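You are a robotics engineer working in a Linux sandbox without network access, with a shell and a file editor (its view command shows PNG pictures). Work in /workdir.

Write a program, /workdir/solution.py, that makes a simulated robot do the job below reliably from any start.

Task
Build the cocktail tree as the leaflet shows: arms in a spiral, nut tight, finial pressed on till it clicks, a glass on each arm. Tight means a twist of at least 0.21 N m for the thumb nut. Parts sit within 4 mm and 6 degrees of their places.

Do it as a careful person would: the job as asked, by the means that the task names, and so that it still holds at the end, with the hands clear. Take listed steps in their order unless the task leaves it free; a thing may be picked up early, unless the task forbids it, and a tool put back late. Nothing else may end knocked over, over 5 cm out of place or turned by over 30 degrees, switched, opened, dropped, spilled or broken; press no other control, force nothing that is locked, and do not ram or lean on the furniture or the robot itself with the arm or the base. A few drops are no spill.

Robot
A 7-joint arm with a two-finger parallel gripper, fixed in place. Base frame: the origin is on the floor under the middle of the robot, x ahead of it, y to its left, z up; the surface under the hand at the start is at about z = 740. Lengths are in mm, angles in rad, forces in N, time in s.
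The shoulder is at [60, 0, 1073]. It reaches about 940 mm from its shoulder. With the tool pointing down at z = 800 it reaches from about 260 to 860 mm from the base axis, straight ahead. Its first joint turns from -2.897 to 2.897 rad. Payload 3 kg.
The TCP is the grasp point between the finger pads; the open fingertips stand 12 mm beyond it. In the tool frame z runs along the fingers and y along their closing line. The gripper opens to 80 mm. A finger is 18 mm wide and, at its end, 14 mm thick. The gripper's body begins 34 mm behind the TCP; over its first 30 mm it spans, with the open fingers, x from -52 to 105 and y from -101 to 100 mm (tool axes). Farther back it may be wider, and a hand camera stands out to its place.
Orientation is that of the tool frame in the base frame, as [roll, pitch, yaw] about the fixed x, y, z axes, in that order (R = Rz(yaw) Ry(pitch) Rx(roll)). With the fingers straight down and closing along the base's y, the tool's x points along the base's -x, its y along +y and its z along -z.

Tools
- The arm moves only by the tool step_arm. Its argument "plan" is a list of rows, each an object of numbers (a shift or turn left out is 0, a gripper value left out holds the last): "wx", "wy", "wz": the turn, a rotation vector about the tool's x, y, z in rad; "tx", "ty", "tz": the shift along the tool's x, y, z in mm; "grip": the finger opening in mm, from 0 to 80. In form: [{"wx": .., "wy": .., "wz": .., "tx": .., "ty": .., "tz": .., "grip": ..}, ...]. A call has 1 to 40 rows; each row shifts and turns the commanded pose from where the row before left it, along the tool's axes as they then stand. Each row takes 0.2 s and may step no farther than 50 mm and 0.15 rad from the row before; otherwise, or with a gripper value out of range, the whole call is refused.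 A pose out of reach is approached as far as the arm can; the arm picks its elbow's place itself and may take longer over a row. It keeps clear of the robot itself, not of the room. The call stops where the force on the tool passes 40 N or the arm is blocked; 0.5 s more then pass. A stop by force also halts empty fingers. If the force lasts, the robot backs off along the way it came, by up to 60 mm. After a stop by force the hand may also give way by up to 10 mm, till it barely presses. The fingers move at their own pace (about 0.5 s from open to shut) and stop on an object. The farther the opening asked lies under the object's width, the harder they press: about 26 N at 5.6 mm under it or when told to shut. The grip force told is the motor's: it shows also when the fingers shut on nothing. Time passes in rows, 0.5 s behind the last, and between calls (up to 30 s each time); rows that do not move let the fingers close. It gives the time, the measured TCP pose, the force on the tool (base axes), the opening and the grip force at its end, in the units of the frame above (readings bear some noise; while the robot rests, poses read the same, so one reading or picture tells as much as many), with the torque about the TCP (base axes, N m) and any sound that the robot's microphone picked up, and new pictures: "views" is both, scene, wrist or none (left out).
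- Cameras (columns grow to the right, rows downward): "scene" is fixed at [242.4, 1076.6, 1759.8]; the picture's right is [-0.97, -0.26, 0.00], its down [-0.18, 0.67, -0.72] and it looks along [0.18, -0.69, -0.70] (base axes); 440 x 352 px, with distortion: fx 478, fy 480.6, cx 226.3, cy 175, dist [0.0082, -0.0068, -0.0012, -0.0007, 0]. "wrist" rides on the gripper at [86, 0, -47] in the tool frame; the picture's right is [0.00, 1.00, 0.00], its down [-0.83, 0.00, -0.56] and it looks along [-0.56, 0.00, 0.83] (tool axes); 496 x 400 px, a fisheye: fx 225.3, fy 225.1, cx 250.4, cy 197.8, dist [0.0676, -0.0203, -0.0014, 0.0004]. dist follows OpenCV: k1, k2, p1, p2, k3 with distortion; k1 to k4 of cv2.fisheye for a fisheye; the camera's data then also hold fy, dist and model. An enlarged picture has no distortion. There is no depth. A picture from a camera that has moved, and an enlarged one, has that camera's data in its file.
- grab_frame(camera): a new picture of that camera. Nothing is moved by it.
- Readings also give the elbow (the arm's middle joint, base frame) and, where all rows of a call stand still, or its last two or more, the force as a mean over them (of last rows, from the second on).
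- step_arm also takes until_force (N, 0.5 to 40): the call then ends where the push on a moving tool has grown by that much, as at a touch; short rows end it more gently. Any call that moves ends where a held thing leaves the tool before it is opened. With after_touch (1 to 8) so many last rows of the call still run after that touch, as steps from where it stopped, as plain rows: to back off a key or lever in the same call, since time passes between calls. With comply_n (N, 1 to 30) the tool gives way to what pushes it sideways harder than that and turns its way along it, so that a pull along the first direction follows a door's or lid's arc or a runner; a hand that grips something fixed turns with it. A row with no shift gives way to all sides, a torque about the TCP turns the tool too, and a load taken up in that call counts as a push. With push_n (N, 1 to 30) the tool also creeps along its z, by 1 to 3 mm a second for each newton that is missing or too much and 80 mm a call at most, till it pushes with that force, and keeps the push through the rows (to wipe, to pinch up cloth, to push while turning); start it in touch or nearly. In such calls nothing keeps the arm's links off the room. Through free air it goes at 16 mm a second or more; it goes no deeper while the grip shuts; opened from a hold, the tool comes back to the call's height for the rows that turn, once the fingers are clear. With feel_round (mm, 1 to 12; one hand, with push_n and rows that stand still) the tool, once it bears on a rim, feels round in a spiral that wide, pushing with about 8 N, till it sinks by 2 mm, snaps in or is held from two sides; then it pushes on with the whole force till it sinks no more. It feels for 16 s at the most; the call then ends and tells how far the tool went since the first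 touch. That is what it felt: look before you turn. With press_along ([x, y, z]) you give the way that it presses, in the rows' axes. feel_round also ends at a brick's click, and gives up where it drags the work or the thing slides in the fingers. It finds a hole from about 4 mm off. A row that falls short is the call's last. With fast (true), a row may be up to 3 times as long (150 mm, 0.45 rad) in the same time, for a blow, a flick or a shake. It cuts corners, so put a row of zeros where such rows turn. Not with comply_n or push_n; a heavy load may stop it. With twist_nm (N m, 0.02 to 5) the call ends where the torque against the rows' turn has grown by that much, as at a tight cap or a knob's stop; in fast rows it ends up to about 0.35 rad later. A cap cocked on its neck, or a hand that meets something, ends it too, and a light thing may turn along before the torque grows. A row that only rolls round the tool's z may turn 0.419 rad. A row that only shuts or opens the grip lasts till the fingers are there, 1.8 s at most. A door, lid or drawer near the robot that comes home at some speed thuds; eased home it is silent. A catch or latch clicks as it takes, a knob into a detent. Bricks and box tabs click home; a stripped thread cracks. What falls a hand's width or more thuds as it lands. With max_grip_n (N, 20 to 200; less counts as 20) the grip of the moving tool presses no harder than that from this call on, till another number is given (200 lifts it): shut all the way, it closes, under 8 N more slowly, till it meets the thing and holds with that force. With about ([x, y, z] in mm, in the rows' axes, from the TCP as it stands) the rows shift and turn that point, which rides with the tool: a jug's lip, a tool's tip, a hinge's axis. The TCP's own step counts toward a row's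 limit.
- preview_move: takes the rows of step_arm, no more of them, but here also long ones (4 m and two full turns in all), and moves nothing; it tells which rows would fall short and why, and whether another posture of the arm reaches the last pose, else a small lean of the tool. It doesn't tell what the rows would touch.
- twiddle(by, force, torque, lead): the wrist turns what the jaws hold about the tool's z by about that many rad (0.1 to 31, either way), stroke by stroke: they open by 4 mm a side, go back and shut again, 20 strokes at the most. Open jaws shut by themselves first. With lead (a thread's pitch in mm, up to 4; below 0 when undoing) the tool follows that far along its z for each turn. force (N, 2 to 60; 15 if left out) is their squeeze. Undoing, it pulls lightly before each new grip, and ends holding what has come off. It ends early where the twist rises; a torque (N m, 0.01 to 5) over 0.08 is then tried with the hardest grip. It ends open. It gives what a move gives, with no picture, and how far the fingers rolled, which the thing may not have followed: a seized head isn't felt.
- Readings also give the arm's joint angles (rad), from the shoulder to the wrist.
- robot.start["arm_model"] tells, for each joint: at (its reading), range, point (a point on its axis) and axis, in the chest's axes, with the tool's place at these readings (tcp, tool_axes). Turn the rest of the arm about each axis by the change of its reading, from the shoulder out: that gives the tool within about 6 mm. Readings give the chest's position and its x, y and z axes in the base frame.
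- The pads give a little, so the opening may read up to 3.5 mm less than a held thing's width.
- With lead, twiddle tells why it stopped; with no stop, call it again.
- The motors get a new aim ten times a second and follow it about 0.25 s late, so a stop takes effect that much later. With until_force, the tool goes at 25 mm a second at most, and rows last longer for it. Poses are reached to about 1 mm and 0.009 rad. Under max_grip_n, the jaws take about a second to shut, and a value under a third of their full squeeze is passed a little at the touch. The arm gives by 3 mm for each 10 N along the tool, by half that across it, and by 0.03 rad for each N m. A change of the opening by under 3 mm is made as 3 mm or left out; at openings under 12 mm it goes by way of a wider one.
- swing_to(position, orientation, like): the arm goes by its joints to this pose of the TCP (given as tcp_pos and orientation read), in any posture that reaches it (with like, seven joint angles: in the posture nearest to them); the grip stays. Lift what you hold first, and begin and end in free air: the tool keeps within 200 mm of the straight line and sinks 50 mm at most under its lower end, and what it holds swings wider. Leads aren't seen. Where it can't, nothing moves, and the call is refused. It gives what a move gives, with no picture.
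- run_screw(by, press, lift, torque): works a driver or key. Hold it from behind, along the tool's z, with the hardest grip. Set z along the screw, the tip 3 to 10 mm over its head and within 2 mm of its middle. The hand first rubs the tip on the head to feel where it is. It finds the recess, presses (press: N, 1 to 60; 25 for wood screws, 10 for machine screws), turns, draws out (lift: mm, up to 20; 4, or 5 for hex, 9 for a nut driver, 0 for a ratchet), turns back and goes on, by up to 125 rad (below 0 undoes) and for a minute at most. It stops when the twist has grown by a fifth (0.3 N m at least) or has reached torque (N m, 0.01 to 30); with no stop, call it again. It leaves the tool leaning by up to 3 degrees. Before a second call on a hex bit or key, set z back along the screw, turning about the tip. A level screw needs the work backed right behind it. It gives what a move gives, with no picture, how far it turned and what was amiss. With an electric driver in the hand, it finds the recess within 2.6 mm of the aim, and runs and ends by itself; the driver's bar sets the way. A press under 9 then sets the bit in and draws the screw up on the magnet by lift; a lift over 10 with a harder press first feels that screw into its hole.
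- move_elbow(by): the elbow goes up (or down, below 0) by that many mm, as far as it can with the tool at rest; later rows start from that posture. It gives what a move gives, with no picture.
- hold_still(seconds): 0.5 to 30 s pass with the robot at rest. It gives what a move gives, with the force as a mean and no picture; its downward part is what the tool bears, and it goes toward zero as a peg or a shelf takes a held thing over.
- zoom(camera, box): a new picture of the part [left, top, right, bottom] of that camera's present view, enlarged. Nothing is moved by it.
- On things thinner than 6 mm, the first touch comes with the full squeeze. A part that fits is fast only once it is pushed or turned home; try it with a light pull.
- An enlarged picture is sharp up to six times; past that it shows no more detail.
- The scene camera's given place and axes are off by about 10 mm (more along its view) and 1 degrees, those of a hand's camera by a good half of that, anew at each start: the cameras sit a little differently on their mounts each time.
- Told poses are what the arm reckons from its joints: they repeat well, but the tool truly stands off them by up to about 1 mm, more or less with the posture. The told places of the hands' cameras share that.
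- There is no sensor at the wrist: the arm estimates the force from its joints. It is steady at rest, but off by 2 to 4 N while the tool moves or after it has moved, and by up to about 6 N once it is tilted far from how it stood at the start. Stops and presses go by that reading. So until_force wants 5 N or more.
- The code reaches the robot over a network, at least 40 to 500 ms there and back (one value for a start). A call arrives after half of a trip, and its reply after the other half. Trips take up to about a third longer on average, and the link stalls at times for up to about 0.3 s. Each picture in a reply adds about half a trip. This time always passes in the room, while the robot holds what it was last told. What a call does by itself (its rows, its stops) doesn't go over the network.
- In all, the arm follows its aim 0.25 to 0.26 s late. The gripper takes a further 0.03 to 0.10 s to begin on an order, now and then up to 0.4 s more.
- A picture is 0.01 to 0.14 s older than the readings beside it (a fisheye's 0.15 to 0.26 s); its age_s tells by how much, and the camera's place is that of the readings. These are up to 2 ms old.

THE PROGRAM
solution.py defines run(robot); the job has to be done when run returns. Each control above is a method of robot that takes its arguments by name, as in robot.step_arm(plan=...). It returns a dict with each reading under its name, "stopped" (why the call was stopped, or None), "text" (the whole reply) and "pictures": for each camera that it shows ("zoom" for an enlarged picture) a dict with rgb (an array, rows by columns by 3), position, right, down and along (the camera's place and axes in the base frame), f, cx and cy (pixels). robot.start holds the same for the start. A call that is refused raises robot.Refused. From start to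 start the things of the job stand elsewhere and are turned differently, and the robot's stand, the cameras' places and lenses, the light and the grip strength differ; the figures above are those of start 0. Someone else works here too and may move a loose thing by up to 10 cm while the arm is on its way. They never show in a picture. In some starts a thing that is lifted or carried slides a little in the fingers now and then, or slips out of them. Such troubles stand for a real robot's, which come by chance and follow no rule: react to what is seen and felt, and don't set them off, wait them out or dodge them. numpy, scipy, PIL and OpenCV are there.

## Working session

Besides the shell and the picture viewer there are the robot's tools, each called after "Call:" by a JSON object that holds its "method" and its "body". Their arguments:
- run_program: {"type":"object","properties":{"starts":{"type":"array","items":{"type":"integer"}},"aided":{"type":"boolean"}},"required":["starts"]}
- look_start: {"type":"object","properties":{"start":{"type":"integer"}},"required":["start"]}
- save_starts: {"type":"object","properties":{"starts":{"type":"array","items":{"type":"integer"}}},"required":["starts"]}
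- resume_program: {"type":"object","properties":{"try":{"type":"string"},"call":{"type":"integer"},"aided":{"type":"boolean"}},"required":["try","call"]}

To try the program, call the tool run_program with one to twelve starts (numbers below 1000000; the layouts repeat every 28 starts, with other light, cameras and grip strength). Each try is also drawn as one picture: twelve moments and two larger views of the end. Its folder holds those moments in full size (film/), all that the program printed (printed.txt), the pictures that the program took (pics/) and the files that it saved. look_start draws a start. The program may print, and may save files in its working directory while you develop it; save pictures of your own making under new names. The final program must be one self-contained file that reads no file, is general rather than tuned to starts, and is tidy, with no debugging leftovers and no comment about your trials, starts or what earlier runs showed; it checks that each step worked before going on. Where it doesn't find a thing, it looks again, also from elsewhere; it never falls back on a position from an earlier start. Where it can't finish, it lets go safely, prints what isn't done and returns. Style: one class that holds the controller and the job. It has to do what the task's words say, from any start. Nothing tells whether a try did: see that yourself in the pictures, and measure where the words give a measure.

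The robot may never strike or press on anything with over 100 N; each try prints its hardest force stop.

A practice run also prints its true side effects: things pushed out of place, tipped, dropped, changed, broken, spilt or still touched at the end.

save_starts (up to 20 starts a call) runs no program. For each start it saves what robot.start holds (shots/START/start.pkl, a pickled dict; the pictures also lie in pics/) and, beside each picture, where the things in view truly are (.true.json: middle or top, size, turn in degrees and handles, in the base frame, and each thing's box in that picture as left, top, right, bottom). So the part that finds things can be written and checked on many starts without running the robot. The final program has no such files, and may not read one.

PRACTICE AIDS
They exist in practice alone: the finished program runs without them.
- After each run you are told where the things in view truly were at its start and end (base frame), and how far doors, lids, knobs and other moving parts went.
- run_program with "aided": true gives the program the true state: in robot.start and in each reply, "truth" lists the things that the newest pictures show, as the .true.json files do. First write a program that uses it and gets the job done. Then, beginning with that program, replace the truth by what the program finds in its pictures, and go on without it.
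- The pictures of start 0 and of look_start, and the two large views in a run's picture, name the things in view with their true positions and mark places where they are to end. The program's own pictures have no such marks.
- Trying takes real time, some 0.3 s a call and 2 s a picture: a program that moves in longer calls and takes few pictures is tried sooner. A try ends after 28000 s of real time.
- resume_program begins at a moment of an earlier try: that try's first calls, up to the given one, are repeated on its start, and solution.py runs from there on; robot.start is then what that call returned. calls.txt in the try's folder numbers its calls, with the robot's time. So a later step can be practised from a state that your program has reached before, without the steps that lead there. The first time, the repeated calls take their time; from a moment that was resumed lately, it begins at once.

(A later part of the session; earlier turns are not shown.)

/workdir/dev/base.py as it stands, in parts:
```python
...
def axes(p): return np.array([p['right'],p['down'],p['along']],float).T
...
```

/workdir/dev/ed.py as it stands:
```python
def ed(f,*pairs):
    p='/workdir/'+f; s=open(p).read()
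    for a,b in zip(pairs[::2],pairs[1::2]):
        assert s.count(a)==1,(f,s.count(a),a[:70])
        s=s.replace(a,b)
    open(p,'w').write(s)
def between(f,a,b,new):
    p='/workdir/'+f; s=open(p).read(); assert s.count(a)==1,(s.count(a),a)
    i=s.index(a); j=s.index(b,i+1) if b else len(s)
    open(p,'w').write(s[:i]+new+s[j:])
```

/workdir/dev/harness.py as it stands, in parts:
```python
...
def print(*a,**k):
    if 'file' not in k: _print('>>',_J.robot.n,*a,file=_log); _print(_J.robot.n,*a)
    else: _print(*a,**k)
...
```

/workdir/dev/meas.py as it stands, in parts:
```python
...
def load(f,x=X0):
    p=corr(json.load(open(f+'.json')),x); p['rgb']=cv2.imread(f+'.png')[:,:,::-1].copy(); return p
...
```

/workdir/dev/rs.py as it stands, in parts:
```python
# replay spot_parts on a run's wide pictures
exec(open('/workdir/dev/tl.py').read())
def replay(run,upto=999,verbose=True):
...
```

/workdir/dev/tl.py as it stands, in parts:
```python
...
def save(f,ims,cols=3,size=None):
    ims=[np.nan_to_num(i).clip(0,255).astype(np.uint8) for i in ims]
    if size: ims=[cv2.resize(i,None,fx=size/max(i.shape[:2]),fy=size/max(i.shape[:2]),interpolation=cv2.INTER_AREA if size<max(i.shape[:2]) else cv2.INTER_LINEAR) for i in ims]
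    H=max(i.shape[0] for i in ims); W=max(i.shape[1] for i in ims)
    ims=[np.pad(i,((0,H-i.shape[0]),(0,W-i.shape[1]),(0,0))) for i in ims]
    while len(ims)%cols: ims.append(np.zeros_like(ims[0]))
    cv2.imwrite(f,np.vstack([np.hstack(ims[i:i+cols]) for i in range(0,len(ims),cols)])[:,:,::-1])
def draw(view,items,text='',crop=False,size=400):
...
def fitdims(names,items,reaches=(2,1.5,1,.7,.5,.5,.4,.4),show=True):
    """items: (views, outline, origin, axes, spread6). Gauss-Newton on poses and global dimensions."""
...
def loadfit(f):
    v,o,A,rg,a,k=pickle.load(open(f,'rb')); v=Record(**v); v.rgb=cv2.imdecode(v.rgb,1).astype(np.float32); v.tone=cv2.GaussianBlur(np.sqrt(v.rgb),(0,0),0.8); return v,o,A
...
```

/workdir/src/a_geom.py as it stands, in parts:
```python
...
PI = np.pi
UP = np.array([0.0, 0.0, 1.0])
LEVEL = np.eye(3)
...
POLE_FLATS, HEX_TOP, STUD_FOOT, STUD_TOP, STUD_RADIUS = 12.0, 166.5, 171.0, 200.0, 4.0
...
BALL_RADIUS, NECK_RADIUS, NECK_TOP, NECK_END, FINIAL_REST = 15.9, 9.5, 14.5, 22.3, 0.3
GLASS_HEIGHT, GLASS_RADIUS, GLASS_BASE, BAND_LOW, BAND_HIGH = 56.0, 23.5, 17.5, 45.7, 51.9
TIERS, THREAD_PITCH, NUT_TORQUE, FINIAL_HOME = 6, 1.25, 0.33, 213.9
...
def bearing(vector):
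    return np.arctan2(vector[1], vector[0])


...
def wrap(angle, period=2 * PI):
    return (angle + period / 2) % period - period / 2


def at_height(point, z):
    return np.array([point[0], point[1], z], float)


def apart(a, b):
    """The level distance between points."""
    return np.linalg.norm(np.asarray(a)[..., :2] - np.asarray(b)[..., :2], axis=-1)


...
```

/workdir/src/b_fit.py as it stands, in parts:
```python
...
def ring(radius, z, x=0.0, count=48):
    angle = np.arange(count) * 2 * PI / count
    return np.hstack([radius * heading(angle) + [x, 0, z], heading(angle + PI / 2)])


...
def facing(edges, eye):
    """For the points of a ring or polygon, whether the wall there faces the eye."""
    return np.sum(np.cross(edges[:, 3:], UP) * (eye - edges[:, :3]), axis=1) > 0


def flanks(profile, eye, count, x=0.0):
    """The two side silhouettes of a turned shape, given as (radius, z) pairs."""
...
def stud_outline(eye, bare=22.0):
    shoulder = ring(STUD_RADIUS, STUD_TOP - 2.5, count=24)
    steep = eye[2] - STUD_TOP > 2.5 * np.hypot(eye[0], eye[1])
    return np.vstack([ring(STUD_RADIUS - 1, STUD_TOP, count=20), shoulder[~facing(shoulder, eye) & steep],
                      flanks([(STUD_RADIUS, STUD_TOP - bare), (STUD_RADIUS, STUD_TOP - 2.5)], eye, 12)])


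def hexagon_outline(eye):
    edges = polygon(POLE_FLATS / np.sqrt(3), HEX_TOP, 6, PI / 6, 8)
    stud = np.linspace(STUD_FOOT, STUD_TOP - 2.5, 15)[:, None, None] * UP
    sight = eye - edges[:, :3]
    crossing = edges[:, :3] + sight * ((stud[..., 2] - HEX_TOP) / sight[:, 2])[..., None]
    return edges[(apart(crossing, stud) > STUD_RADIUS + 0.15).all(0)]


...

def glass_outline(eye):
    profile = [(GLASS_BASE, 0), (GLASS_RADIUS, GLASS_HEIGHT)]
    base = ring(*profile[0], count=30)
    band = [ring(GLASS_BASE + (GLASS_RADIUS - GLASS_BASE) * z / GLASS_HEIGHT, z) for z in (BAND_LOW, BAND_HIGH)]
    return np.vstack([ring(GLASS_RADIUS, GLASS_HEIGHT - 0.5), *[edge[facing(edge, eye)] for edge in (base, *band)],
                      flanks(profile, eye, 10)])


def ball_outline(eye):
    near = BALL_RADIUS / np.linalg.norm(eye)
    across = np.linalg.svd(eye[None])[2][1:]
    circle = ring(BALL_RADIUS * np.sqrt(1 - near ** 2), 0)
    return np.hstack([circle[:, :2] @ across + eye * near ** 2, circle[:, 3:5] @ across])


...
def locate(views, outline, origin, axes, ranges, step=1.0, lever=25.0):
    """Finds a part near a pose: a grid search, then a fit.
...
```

View /workdir/v/a.png

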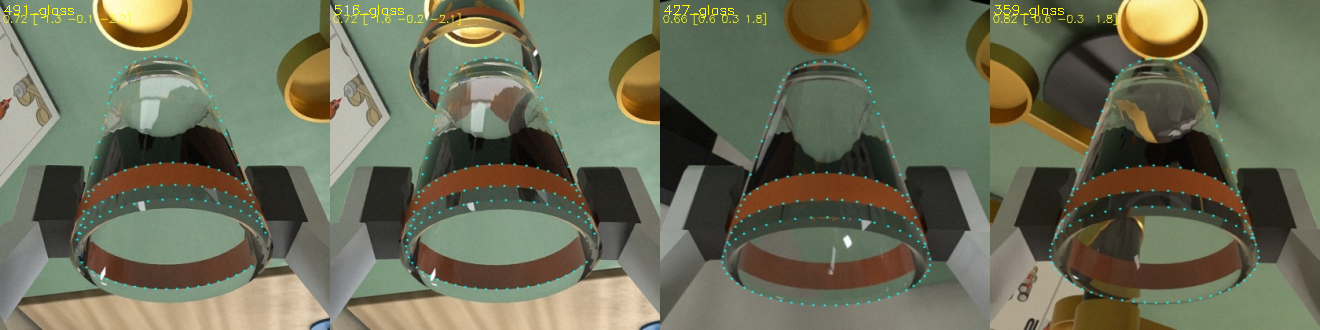

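```bash
cd /workdir; cat > /tmp/a.py <<'E'
exec(open('/workdir/dev/tl.py').read())
import time
def pole_outline(eye): return np.vstack([stud_outline(eye),hexagon_outline(eye)])
for f in sorted(glob.glob('runs/0[12]*/fits/*_hexagon.pkl')):
    v,o,A=loadfit(f); vs,os_,_=loadfit(f.replace('hexagon','stud'))
    t=time.time()
    a=locate([v],pole_outline,os_,LEVEL,[3,3,0.2,0,0,0.55],0.5,7)
    b=locate([v],stud_outline,os_,LEVEL,[4,4,0.2,0,0,0],0.35)
    c=locate([v],hexagon_outline,os_,LEVEL,[3,3,0.2,0,0,0.55],0.5,7)
    print(f[5:15],f'{time.time()-t:.1f}s',*[f'| {x.share:.2f} {(x.origin-os_)[:2]} {np.degrees(wrap(bearing(x.axes[:,0]),PI/3)):.1f}' for x in (a,b,c)], apart(v.eye,os_).round(1), (v.eye[2]-940).round())
E
python3 /tmp/a.py
cat > /tmp/b.py <<'E'
exec(open('/workdir/dev/tl.py').read())
old=glass_outline
def new(eye):
    profile = [(GLASS_BASE, 0), (GLASS_RADIUS, GLASS_HEIGHT)]
    base = ring(*profile[0], count=30)
    band = [ring(GLASS_BASE + (GLASS_RADIUS - GLASS_BASE) * z / GLASS_HEIGHT, z) for z in (BAND_LOW, BAND_HIGH)]
    return np.vstack([ring(GLASS_RADIUS, GLASS_HEIGHT - 0.5,count=32), base[facing(base, eye)],*band, flanks(profile, eye, 10)])
ims=[]
for f in sorted(glob.glob('runs/0[12]*/fits/*_glass.pkl')):
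    v,o,A,rg,a,k=pickle.load(open(f,'rb'))
    if rg[1]!=0.8: continue
    v,o,A=loadfit(f); r=[]
    for ol in (old,new):
        x=locate([v],ol,o,A,rg,*a); r.append(f'{x.share:.2f} d{((x.origin-o)@A).round(1)} w{np.degrees(Rotation.from_matrix(A.T@x.axes).as_rotvec())[:2].round(1)}')
    print(f[5:15],f[21:24],*r)
    if f[21:24] in('491','427','359','387'): ims.append(draw(v,[(new,x.origin,x.axes)],size=330))
save('v/a.png',ims,4)
E
python3 /tmp/b.py
```

```text
012_start0 0.2s | 0.89 [-0.25 -0.27] 14.8 | 0.92 [-0.23 -0.27] 0.0 | 0.87 [-0.34 -0.27] 14.9 3.0 143.0
014_start0 0.2s | 0.90 [-0.02 -0.28] 14.8 | 0.88 [ 0.   -0.27] -0.0 | 0.89 [-0.11 -0.26] 15.0 3.7 144.0
015_start0 0.2s | 0.89 [-0.16 -0.21] 14.9 | 0.91 [-0.15 -0.21] 0.0 | 0.86 [-0.23 -0.22] 15.0 2.8 144.0
020_start1 0.2s | 0.94 [-0.13 -0.05] -0.3 | 0.94 [-0.12 -0.06] -0.0 | 0.89 [-0.19  0.01] -0.4 7.9 141.0
020_start2 0.2s | 0.85 [-0.41  0.14] 14.6 | 0.88 [-0.41  0.14] 0.0 | 0.81 [-0.44  0.22] 15.1 1.8 124.0
020_start3 0.2s | 0.89 [-0.51 -0.04] -29.9 | 0.92 [-0.46 -0.05] 0.0 | 0.90 [-0.86 -0.05] 29.4 12.0 135.0
020_start4 0.2s | 0.84 [-0.73  0.14] 0.4 | 0.89 [-0.72  0.14] -0.0 | 0.78 [-0.8  0.2] 0.7 2.8 130.0
019_start0 376 0.85 d[ 0.5 -0.2  1.3] w[ 0.5 -0.1] 0.78 d[ 1.  -0.5  2.5] w[0.7 0.5]
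019_start0 392 0.86 d[-0.4 -0.1  1.4] w[ 0.1 -0.2] 0.83 d[-0.8 -0.3  2.3] w[ 0.3 -0.6]
019_start0 409 0.84 d[-0.6 -0.1  1.5] w[ 0.3 -0.1] 0.80 d[-0.9 -0.4  2.4] w[ 0.6 -0.6]
019_start0 427 0.87 d[-0.1 -0.1  1.5] w[ 0.4 -0.3] 0.80 d[-0.2 -0.5  2.5] w[ 0.8 -0.5]
019_start0 443 0.86 d[ 0.3 -0.1  1.8] w[ 0.6 -0. ] 0.80 d[ 0.5 -0.4  2.8] w[1.  0.2]
019_start0 460 0.81 d[ 0.4 -0.3  1.4] w[ 0.1 -0.3] 0.76 d[-0.4 -0.2  2.3] w[-0.1 -0.7]
020_start1 433 0.88 d[-0.2  1.1  0.4] w[-0.2 -0.2] 0.80 d[-0.4  1.5  1.4] w[-0.6 -0.6]
020_start1 451 0.85 d[-1.1  0.4  2. ] w[0.6 0.4] 0.80 d[-1.5  0.   3.1] w[ 1. -0.]
020_start1 469 0.86 d[-0.8 -0.2  1.9] w[ 0.2 -0.5] 0.78 d[-0.7 -0.8  2.9] w[ 0.6 -0.6]
020_start1 491 0.72 d[ 1.3 -0.1 -2.2] w[0.7 2.2] 0.65 d[0.9 0.3 1.8] w[-0.2 -1.4]
020_start1 516 0.72 d[ 1.6 -0.2 -2.1] w[0.7 2. ] 0.67 d[0.9 0.3 2. ] w[-0.5 -1.4]
020_start1 524 0.66 d[ 1.7 -0.4  4.6] w[ 0.1 -2.1] 0.54 d[ 1.7 -0.4  4.7] w[ 0.1 -2.2]
020_start1 532 0.62 d[-0.5 -0.   5.9] w[1.3 6. ] 0.53 d[-0.4 -0.2  6. ] w[1.1 5.9]
020_start1 540 0.64 d[ 1. -0.  6.] w[0.1 3.4] 0.51 d[1.1 0.8 1.8] w[-0.5  0.6]
020_start1 548 0.59 d[ 0.7  0.3 -1.3] w[-0.2 -0.3] 0.49 d[ 2.3  0.2 -5.9] w[-1.  -3.2]
020_start2 427 0.66 d[0.6 0.3 1.8] w[ 1.  -0.3] 0.64 d[-0.2  0.   2.3] w[ 1.4 -0.1]
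020_start2 436 0.66 d[0.5 0.4 0.1] w[-0.  0.] 0.61 d[-0.3  0.2  0.7] w[0.3 0.2]
020_start2 445 0.66 d[-0.6  0.  -0.3] w[0. 0.] 0.63 d[ 0.3 -0.3 -0. ] w[ 0.1 -0.5]
020_start2 454 0.69 d[-0.3  0.1 -0. ] w[ 0. -0.] 0.61 d[-0.4  0.   0.4] w[ 0.4 -0.1]
020_start2 463 0.68 d[ 0.2 -0.1  0.2] w[ 0.1 -0.1] 0.60 d[ 1.  -0.4  0.5] w[ 0.2 -0.3]
020_start2 472 0.68 d[ 0.4 -0.1  0. ] w[-0.1 -0.1] 0.57 d[0.9 0.6 0.1] w[0.5 0.7]
020_start3 387 0.82 d[ 0.4 -0.7  1.9] w[0.2 0.1] 0.74 d[ 0.6 -0.9  2.7] w[0.5 0.4]
020_start3 395 0.83 d[-0.5 -0.2 -0.1] w[-0.1  0. ] 0.76 d[-0.3 -0.5  0.8] w[0.2 0.3]
020_start3 404 0.85 d[ 0.2 -0.3  0. ] w[ 0. -0.] 0.73 d[ 0.4 -0.5  0.8] w[0.4 0.2]
020_start3 413 0.83 d[0.5 0.2 0.5] w[-0.1 -0. ] 0.75 d[ 0.8 -0.1  1.3] w[0.3 0.3]
020_start3 422 0.82 d[-0.2  0.1 -0.4] w[0.1 0. ] 0.75 d[ 0.1 -0.1  0.4] w[0.4 0.3]
020_start3 431 0.81 d[-0.1  0.1  0.2] w[-0.  0.] 0.73 d[ 0.2 -0.1  1. ] w[0.4 0.3]
020_start4 359 0.82 d[ 0.6 -0.3  1.8] w[ 0.5 -0.2] 0.71 d[ 0.9 -0.7  2.7] w[0.8 0.2]
020_start4 376 0.79 d[-0.5 -0.4  1.8] w[0.2 0.3] 0.72 d[-0.6 -0.8  2.7] w[0.8 0.2]
020_start4 394 0.79 d[ 0.2 -0.4  1.7] w[0.4 0.3] 0.74 d[ 0.2 -0.9  2.5] w[0.8 0. ]
020_start4 412 0.82 d[ 0.  -0.6  2. ] w[0.2 0.4] 0.76 d[ 0.5 -0.9  2.8] w[0.3 0.7]
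020_start4 430 0.84 d[-0.3  0.1  1.6] w[0.3 0.3] 0.77 d[-0.2  0.3  2.7] w[-0.5 -0.2]
020_start4 461 0.81 d[-0.4 -0.2  2.1] w[-0.2 -0.1] 0.71 d[ 0.1 -0.   3. ] w[-0.3  0.7]
```

View /workdir/v/a.png

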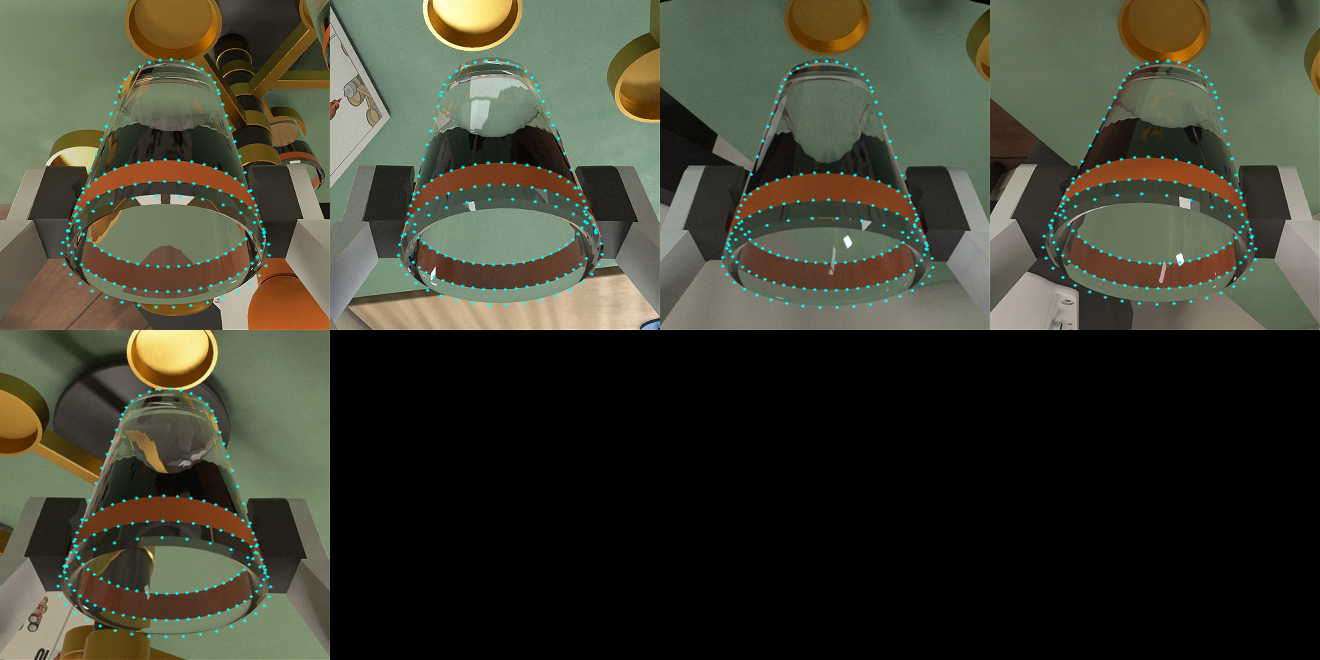

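```bash
cd /workdir; cat > /tmp/b.py <<'E'
exec(open('/workdir/dev/tl.py').read())
RIM=23.0; TOP=56.; LIP=20.8; BR_LO=23.0; BR_HI=23.5; FAR_LO=46.; FAR_HI=52.; FL0=17.5;FL1=23.;BZ=0.3
def new(eye):
    base = ring(GLASS_BASE,BZ, count=30)
    n=[ring(BR_LO,BAND_LOW),ring(BR_HI,BAND_HIGH)]; f=[ring(BR_LO,FAR_LO),ring(BR_HI,FAR_HI)]
    fac=facing(ring(23,48),eye); lip=ring(LIP,TOP); rim=ring(RIM,TOP)
    far=~facing(ring(15,48),eye)&~fac
    return np.vstack([rim, lip[fac], base[facing(ring(17.5,0,count=30), eye)],*[e[fac] for e in n],*[e[far] for e in f], flanks([(FL0,4),(FL1,44)], eye, 10)])
items=[]
for f in sorted(glob.glob('runs/0[12]*/fits/*_glass.pkl')):
    v,o,A,rg,a,k=pickle.load(open(f,'rb')); n=int(f[21:24])
    if '019' in f and n>420 or 'start4' in f and n>400: continue
    v,o,A=loadfit(f)
    if rg[1]==0.8:
        if ('start1' in f and n>470) or ('start2' in f and n>427) or ('start3' in f and n>387): continue
        items.append(([v],new,o,A,[1,1,.7,.01,.01,0]))
    elif rg[0]==10:
        x=locate([v],glass_outline,o,A,rg,*a); items.append(([v],new,at_height(x.origin,740),A,[1,1,.3,0,0,0]))
print(len(items))
P=fitdims(['RIM','TOP','LIP','BR_LO','BR_HI','BAND_LOW','BAND_HIGH','FAR_LO','FAR_HI','GLASS_BASE','BZ','FL0','FL1'],items,reaches=(1.5,1.2,1,.7,.5,.5,.4))
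print(np.round([(p[0]-i[2])[2] for p,i in zip(P,items)],1))
save('v/a.png',[draw(i[0][0],[(new,*p)],size=440,crop=True) for p,i in list(zip(P,items))[::5][:6]],3)
E
python3 /tmp/b.py
```

```text
24
{'RIM': '23.48±0.05', 'TOP': '56.14±0.20', 'LIP': '20.46±0.05', 'BR_LO': '22.84±0.05', 'BR_HI': '23.52±0.05', 'BAND_LOW': '47.06±0.22', 'BAND_HIGH': '53.21±0.21', 'FAR_LO': '47.05±0.22', 'FAR_HI': '53.25±0.21', 'GLASS_BASE': '17.64±0.07', 'BZ': '1.31±0.34', 'FL0': '17.93±0.08', 'FL1': '22.27±0.08'}
[-0.1  0.6 -0.2  0.4 -0.2  0.6 -0.2 -0.2  0.  -0.3 -0.2 -0.6 -0.1  0.   0.2  0.3 -0.1  1.  -0.   1.   0.1 -0.4  0.1  0.8]
```

View /workdir/v/a.png

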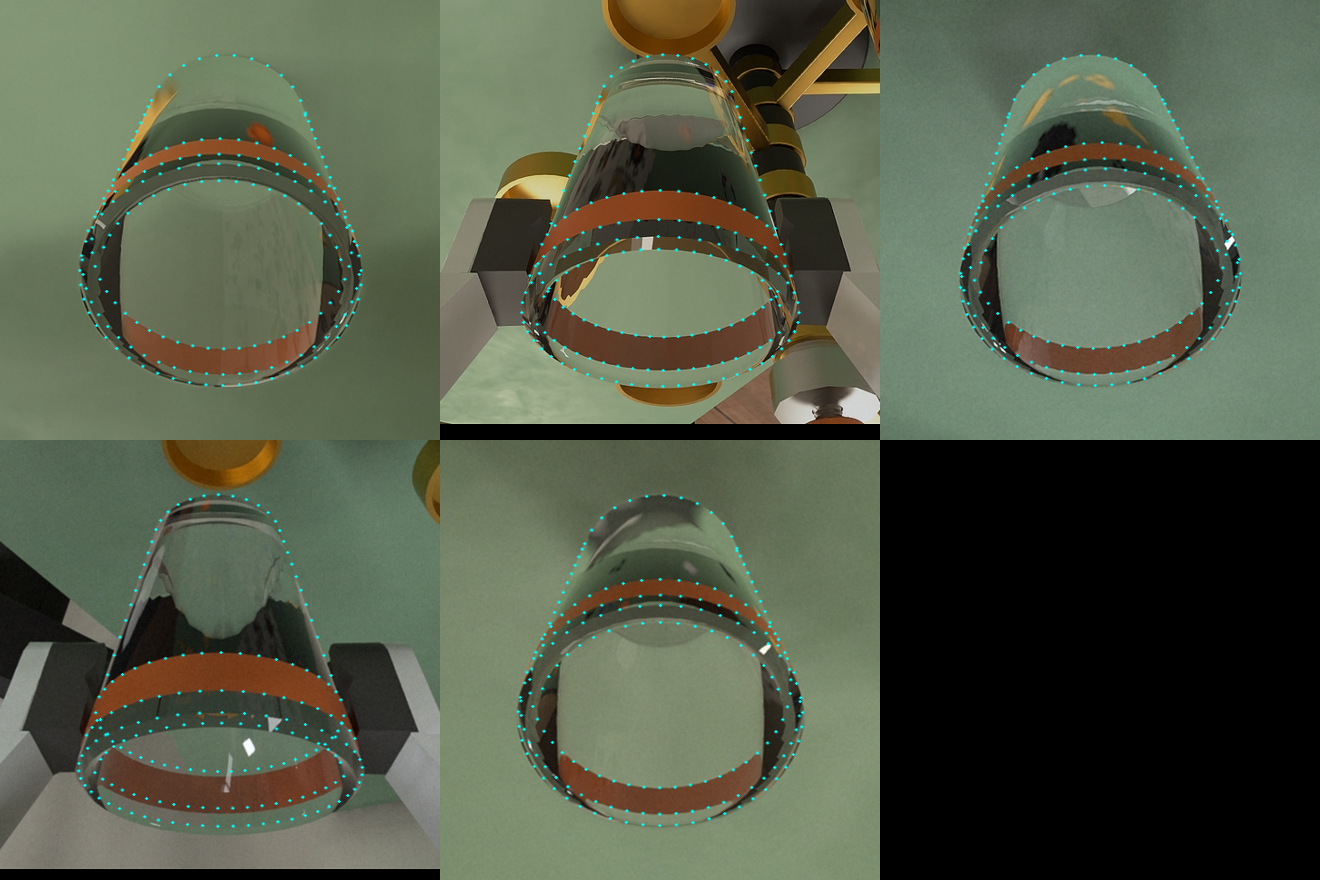

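```bash
cd /workdir; cat > /tmp/e.py <<'E'
exec(open('/workdir/dev/ed.py').read())
ed('src/a_geom.py','GLASS_HEIGHT, GLASS_RADIUS, GLASS_BASE, BAND_LOW, BAND_HIGH = 56.0, 23.5, 17.5, 45.7, 51.9',
 'GLASS_HEIGHT, GLASS_RADIUS, GLASS_BORE, GLASS_BASE = 56.0, 23.5, 20.5, 17.5\nGLASS_BAND = ((22.85, 47.0), (23.5, 53.2))')
between('src/b_fit.py','def glass_outline','def ball_outline','''def glass_outline(eye):
    base, lip = ring(GLASS_BASE, 1.0, count=30), ring(GLASS_BORE, GLASS_HEIGHT)
    near = facing(ring(*GLASS_BAND[0]), eye)
    far = ~near & ~facing(ring(GLASS_BASE, GLASS_BAND[0][1]), eye)
    return np.vstack([ring(GLASS_RADIUS, GLASS_HEIGHT), lip[near], base[facing(base, eye)],
                      *[ring(*edge)[near | far] for edge in GLASS_BAND],
                      flanks([(GLASS_BASE, 0), (GLASS_RADIUS, GLASS_HEIGHT)], eye, 10)])


''')
ed('src/b_fit.py','''def hexagon_outline(eye):
    edges''','''def pole_outline(eye):
    """The stud and, about it, the top of the pole's hexagon."""
    edges''','''    return edges[(apart(crossing, stud) > STUD_RADIUS + 0.15).all(0)]''','''    return np.vstack([stud_outline(eye), edges[(apart(crossing, stud) > STUD_RADIUS + 0.15).all(0)]])''')
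E
python3 /tmp/e.py; cat > /tmp/b.py <<'E'
exec(open('/workdir/dev/tl.py').read())
ims=[]
for f in sorted(glob.glob('runs/0[12]*/fits/*_glass.pkl')):
    v,o,A,rg,a,k=pickle.load(open(f,'rb')); n=int(f[21:24])
    if '019' in f and n>400 or 'start4' in f and n>380 or 'start3' in f and n>400 or 'start2' in f and n>440: continue
    v,o,A=loadfit(f); r=[]
    x=locate([v],glass_outline,o,A,rg,*a); r.append(f'{x.share:.2f} d{((x.origin-o)@A).round(1)} w{np.degrees(Rotation.from_matrix(A.T@x.axes).as_rotvec())[:2].round(1)}')
    if rg[1]==0.8:
        x=locate([v],glass_outline,o+46*A[:,2],A,[3,0.8,6,0.02,0.2,0],1.2,30) if 0 else locate([v],lambda e:glass_outline(e+46*UP)-[0,0,46,0,0,0],o+46*A[:,2],A,[3,0.8,6,0.02,0.2,0],1.2,30)
        r.append(f'| {x.share:.2f} d{((x.origin-o-46*A[:,2])@A).round(1)} w{np.degrees(Rotation.from_matrix(A.T@x.axes).as_rotvec())[:2].round(1)}')
        if n in(491,427,532,548): ims.append(draw(v,[(glass_outline,x.origin-46*x.axes[:,2],x.axes)],size=330,crop=True))
    print(f[5:15],n,rg[:2],*r)
save('v/a.png',ims,4)
E
python3 /tmp/b.py
```

```text
019_start0 370 [10, 10] 0.79 d[-0.7  0.9 -0. ] w[0. 0.]
019_start0 376 [3, 0.8] 0.87 d[ 0.6 -0.3  0.7] w[ 0.5 -0. ] | 0.86 d[ 0.6 -0.7  0.7] w[ 0.5 -0. ]
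019_start0 382 [1.5, 1.5] 0.80 d[0.8 1.  0.6] w[-0. -0.]
019_start0 386 [10, 10] 0.77 d[-0.   1.3 -0.2] w[-0.  0.]
019_start0 392 [3, 0.8] 0.88 d[-0.4 -0.1  0.6] w[-0.  0.] | 0.87 d[-0.4 -0.1  0.6] w[-0.  0.]
019_start0 399 [1.5, 1.5] 0.81 d[-1.1 -1.3 -0.1] w[-0. -0.]
020_start1 427 [10, 10] 0.81 d[ 0.2 -1.2 -0.2] w[0. 0.]
020_start1 433 [3, 0.8] 0.89 d[-0.3  1.4 -0.1] w[-0.1 -0.2] | 0.89 d[-0.5  1.5 -0.1] w[-0.1 -0.2]
020_start1 439 [1.5, 1.5] 0.43 d[ 0.4 -2.   6. ] w[ 0. -0.]
020_start1 441 [1.5, 1.5] 0.45 d[-0.1 -1.  -6.6] w[ 0. -0.]
020_start1 445 [10, 10] 0.77 d[-0.3 -0.3  0. ] w[-0.  0.]
020_start1 451 [3, 0.8] 0.90 d[-1.2  0.3  1.4] w[0.5 0.4] | 0.90 d[-0.9 -0.1  1.4] w[0.5 0.4]
020_start1 459 [1.5, 1.5] 0.42 d[-1.  -2.2 -0.3] w[ 0. -0.]
020_start1 463 [10, 10] 0.83 d[-1.  -0.5 -0.2] w[-0.  0.]
020_start1 469 [3, 0.8] 0.85 d[-0.8 -0.4  1.2] w[ 0.  -0.5] | 0.85 d[-1.2 -0.4  1.2] w[-0.  -0.5]
020_start1 475 [1.5, 1.5] 0.41 d[-1.7 -1.4 -2.6] w[-0. -0.]
020_start1 477 [1.5, 1.5] 0.39 d[ 1.3 -1.6 -5.1] w[0. 0.]
020_start1 479 [1.5, 1.5] 0.53 d[-1.7 -0.9 -8.9] w[-0. -0.]
020_start1 481 [1.5, 1.5] 0.44 d[-1.3 -2.6  4.3] w[0. 0.]
020_start1 485 [10, 10] 0.84 d[ 1.1 -0.9 -0.1] w[-0.  0.]
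020_start1 491 [3, 0.8] 0.80 d[-0.6  1.   1. ] w[ 0.1 -0.3] | 0.75 d[-0.7  0.8  0.9] w[ 0.2 -0.4]
020_start1 498 [1.5, 1.5] 0.46 d[ 2.7 -1.6 -4.9] w[0. 0.]
020_start1 500 [1.5, 1.5] 0.35 d[ 0.3 -1.9  1.2] w[-0. -0.]
020_start1 502 [1.5, 1.5] 0.40 d[ 1.4 -1.9 -8.4] w[0. 0.]
020_start1 504 [1.5, 1.5] 0.45 d[-1.  -1.7  7.3] w[-0. -0.]
020_start1 510 [10, 10] 0.84 d[0.5 0.3 0.1] w[0. 0.]
020_start1 516 [3, 0.8] 0.79 d[-0.6  0.9  1.1] w[ 0.  -0.3] | 0.80 d[-0.8  0.9  1.1] w[ 0.1 -0.3]
020_start1 524 [3, 0.8] 0.46 d[ 1.2 -0.3  4.3] w[-0.  -1.9] | 0.47 d[-0.2 -0.3  4.3] w[-0.1 -1.9]
020_start1 532 [3, 0.8] 0.44 d[-1.3 -0.3  1.9] w[-0.2  2.9] | 0.48 d[0.6 0.3 6.4] w[0.3 7. ]
020_start1 540 [3, 0.8] 0.48 d[ 2.7 -0.4  5.8] w[-0.1 -6.5] | 0.48 d[-2.1 -0.3  5.4] w[-0.3 -6.5]
020_start1 548 [3, 0.8] 0.43 d[-1.2 -0.4 -3.9] w[-0.3  3.3] | 0.52 d[-0.7  0.4  2.5] w[0.2 1. ]
020_start2 421 [10, 10] 0.76 d[-0.1  0.2  0.4] w[0. 0.]
020_start2 427 [3, 0.8] 0.65 d[-0.2 -0.9  1.2] w[0.6 0. ] | 0.65 d[ 0.  -1.   1.1] w[ 0.7 -0.1]
020_start2 436 [3, 0.8] 0.68 d[-0.4 -0.8 -0.3] w[-0.5  0.3] | 0.71 d[-0.2 -0.6 -0.2] w[-0.6  0.4]
020_start3 380 [10, 10] 0.83 d[-0.7  1.4 -0. ] w[-0. -0.]
020_start3 387 [3, 0.8] 0.80 d[ 0.5 -0.8  1.2] w[0.1 0. ] | 0.80 d[ 0.5 -0.9  1.2] w[0. 0.]
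020_start3 395 [3, 0.8] 0.80 d[-0.5 -0.2 -0.9] w[-0.2 -0.1] | 0.80 d[-0.5 -0.1 -0.9] w[-0.2 -0.1]
020_start4 353 [10, 10] 0.77 d[-0.2 -0.4  0. ] w[0. 0.]
020_start4 359 [3, 0.8] 0.86 d[ 0.6 -0.4  1.1] w[ 0.5 -0.2] | 0.86 d[ 0.5 -0.8  1.1] w[ 0.5 -0.2]
020_start4 366 [1.5, 1.5] 0.88 d[-0.4 -1.3  1.1] w[-0. -0.]
020_start4 370 [10, 10] 0.72 d[-1.4  0.9  0.1] w[-0.  0.]
020_start4 376 [3, 0.8] 0.83 d[-0.5 -0.5  1.1] w[0.3 0.3] | 0.83 d[-0.3 -0.7  1.1] w[0.2 0.3]
```

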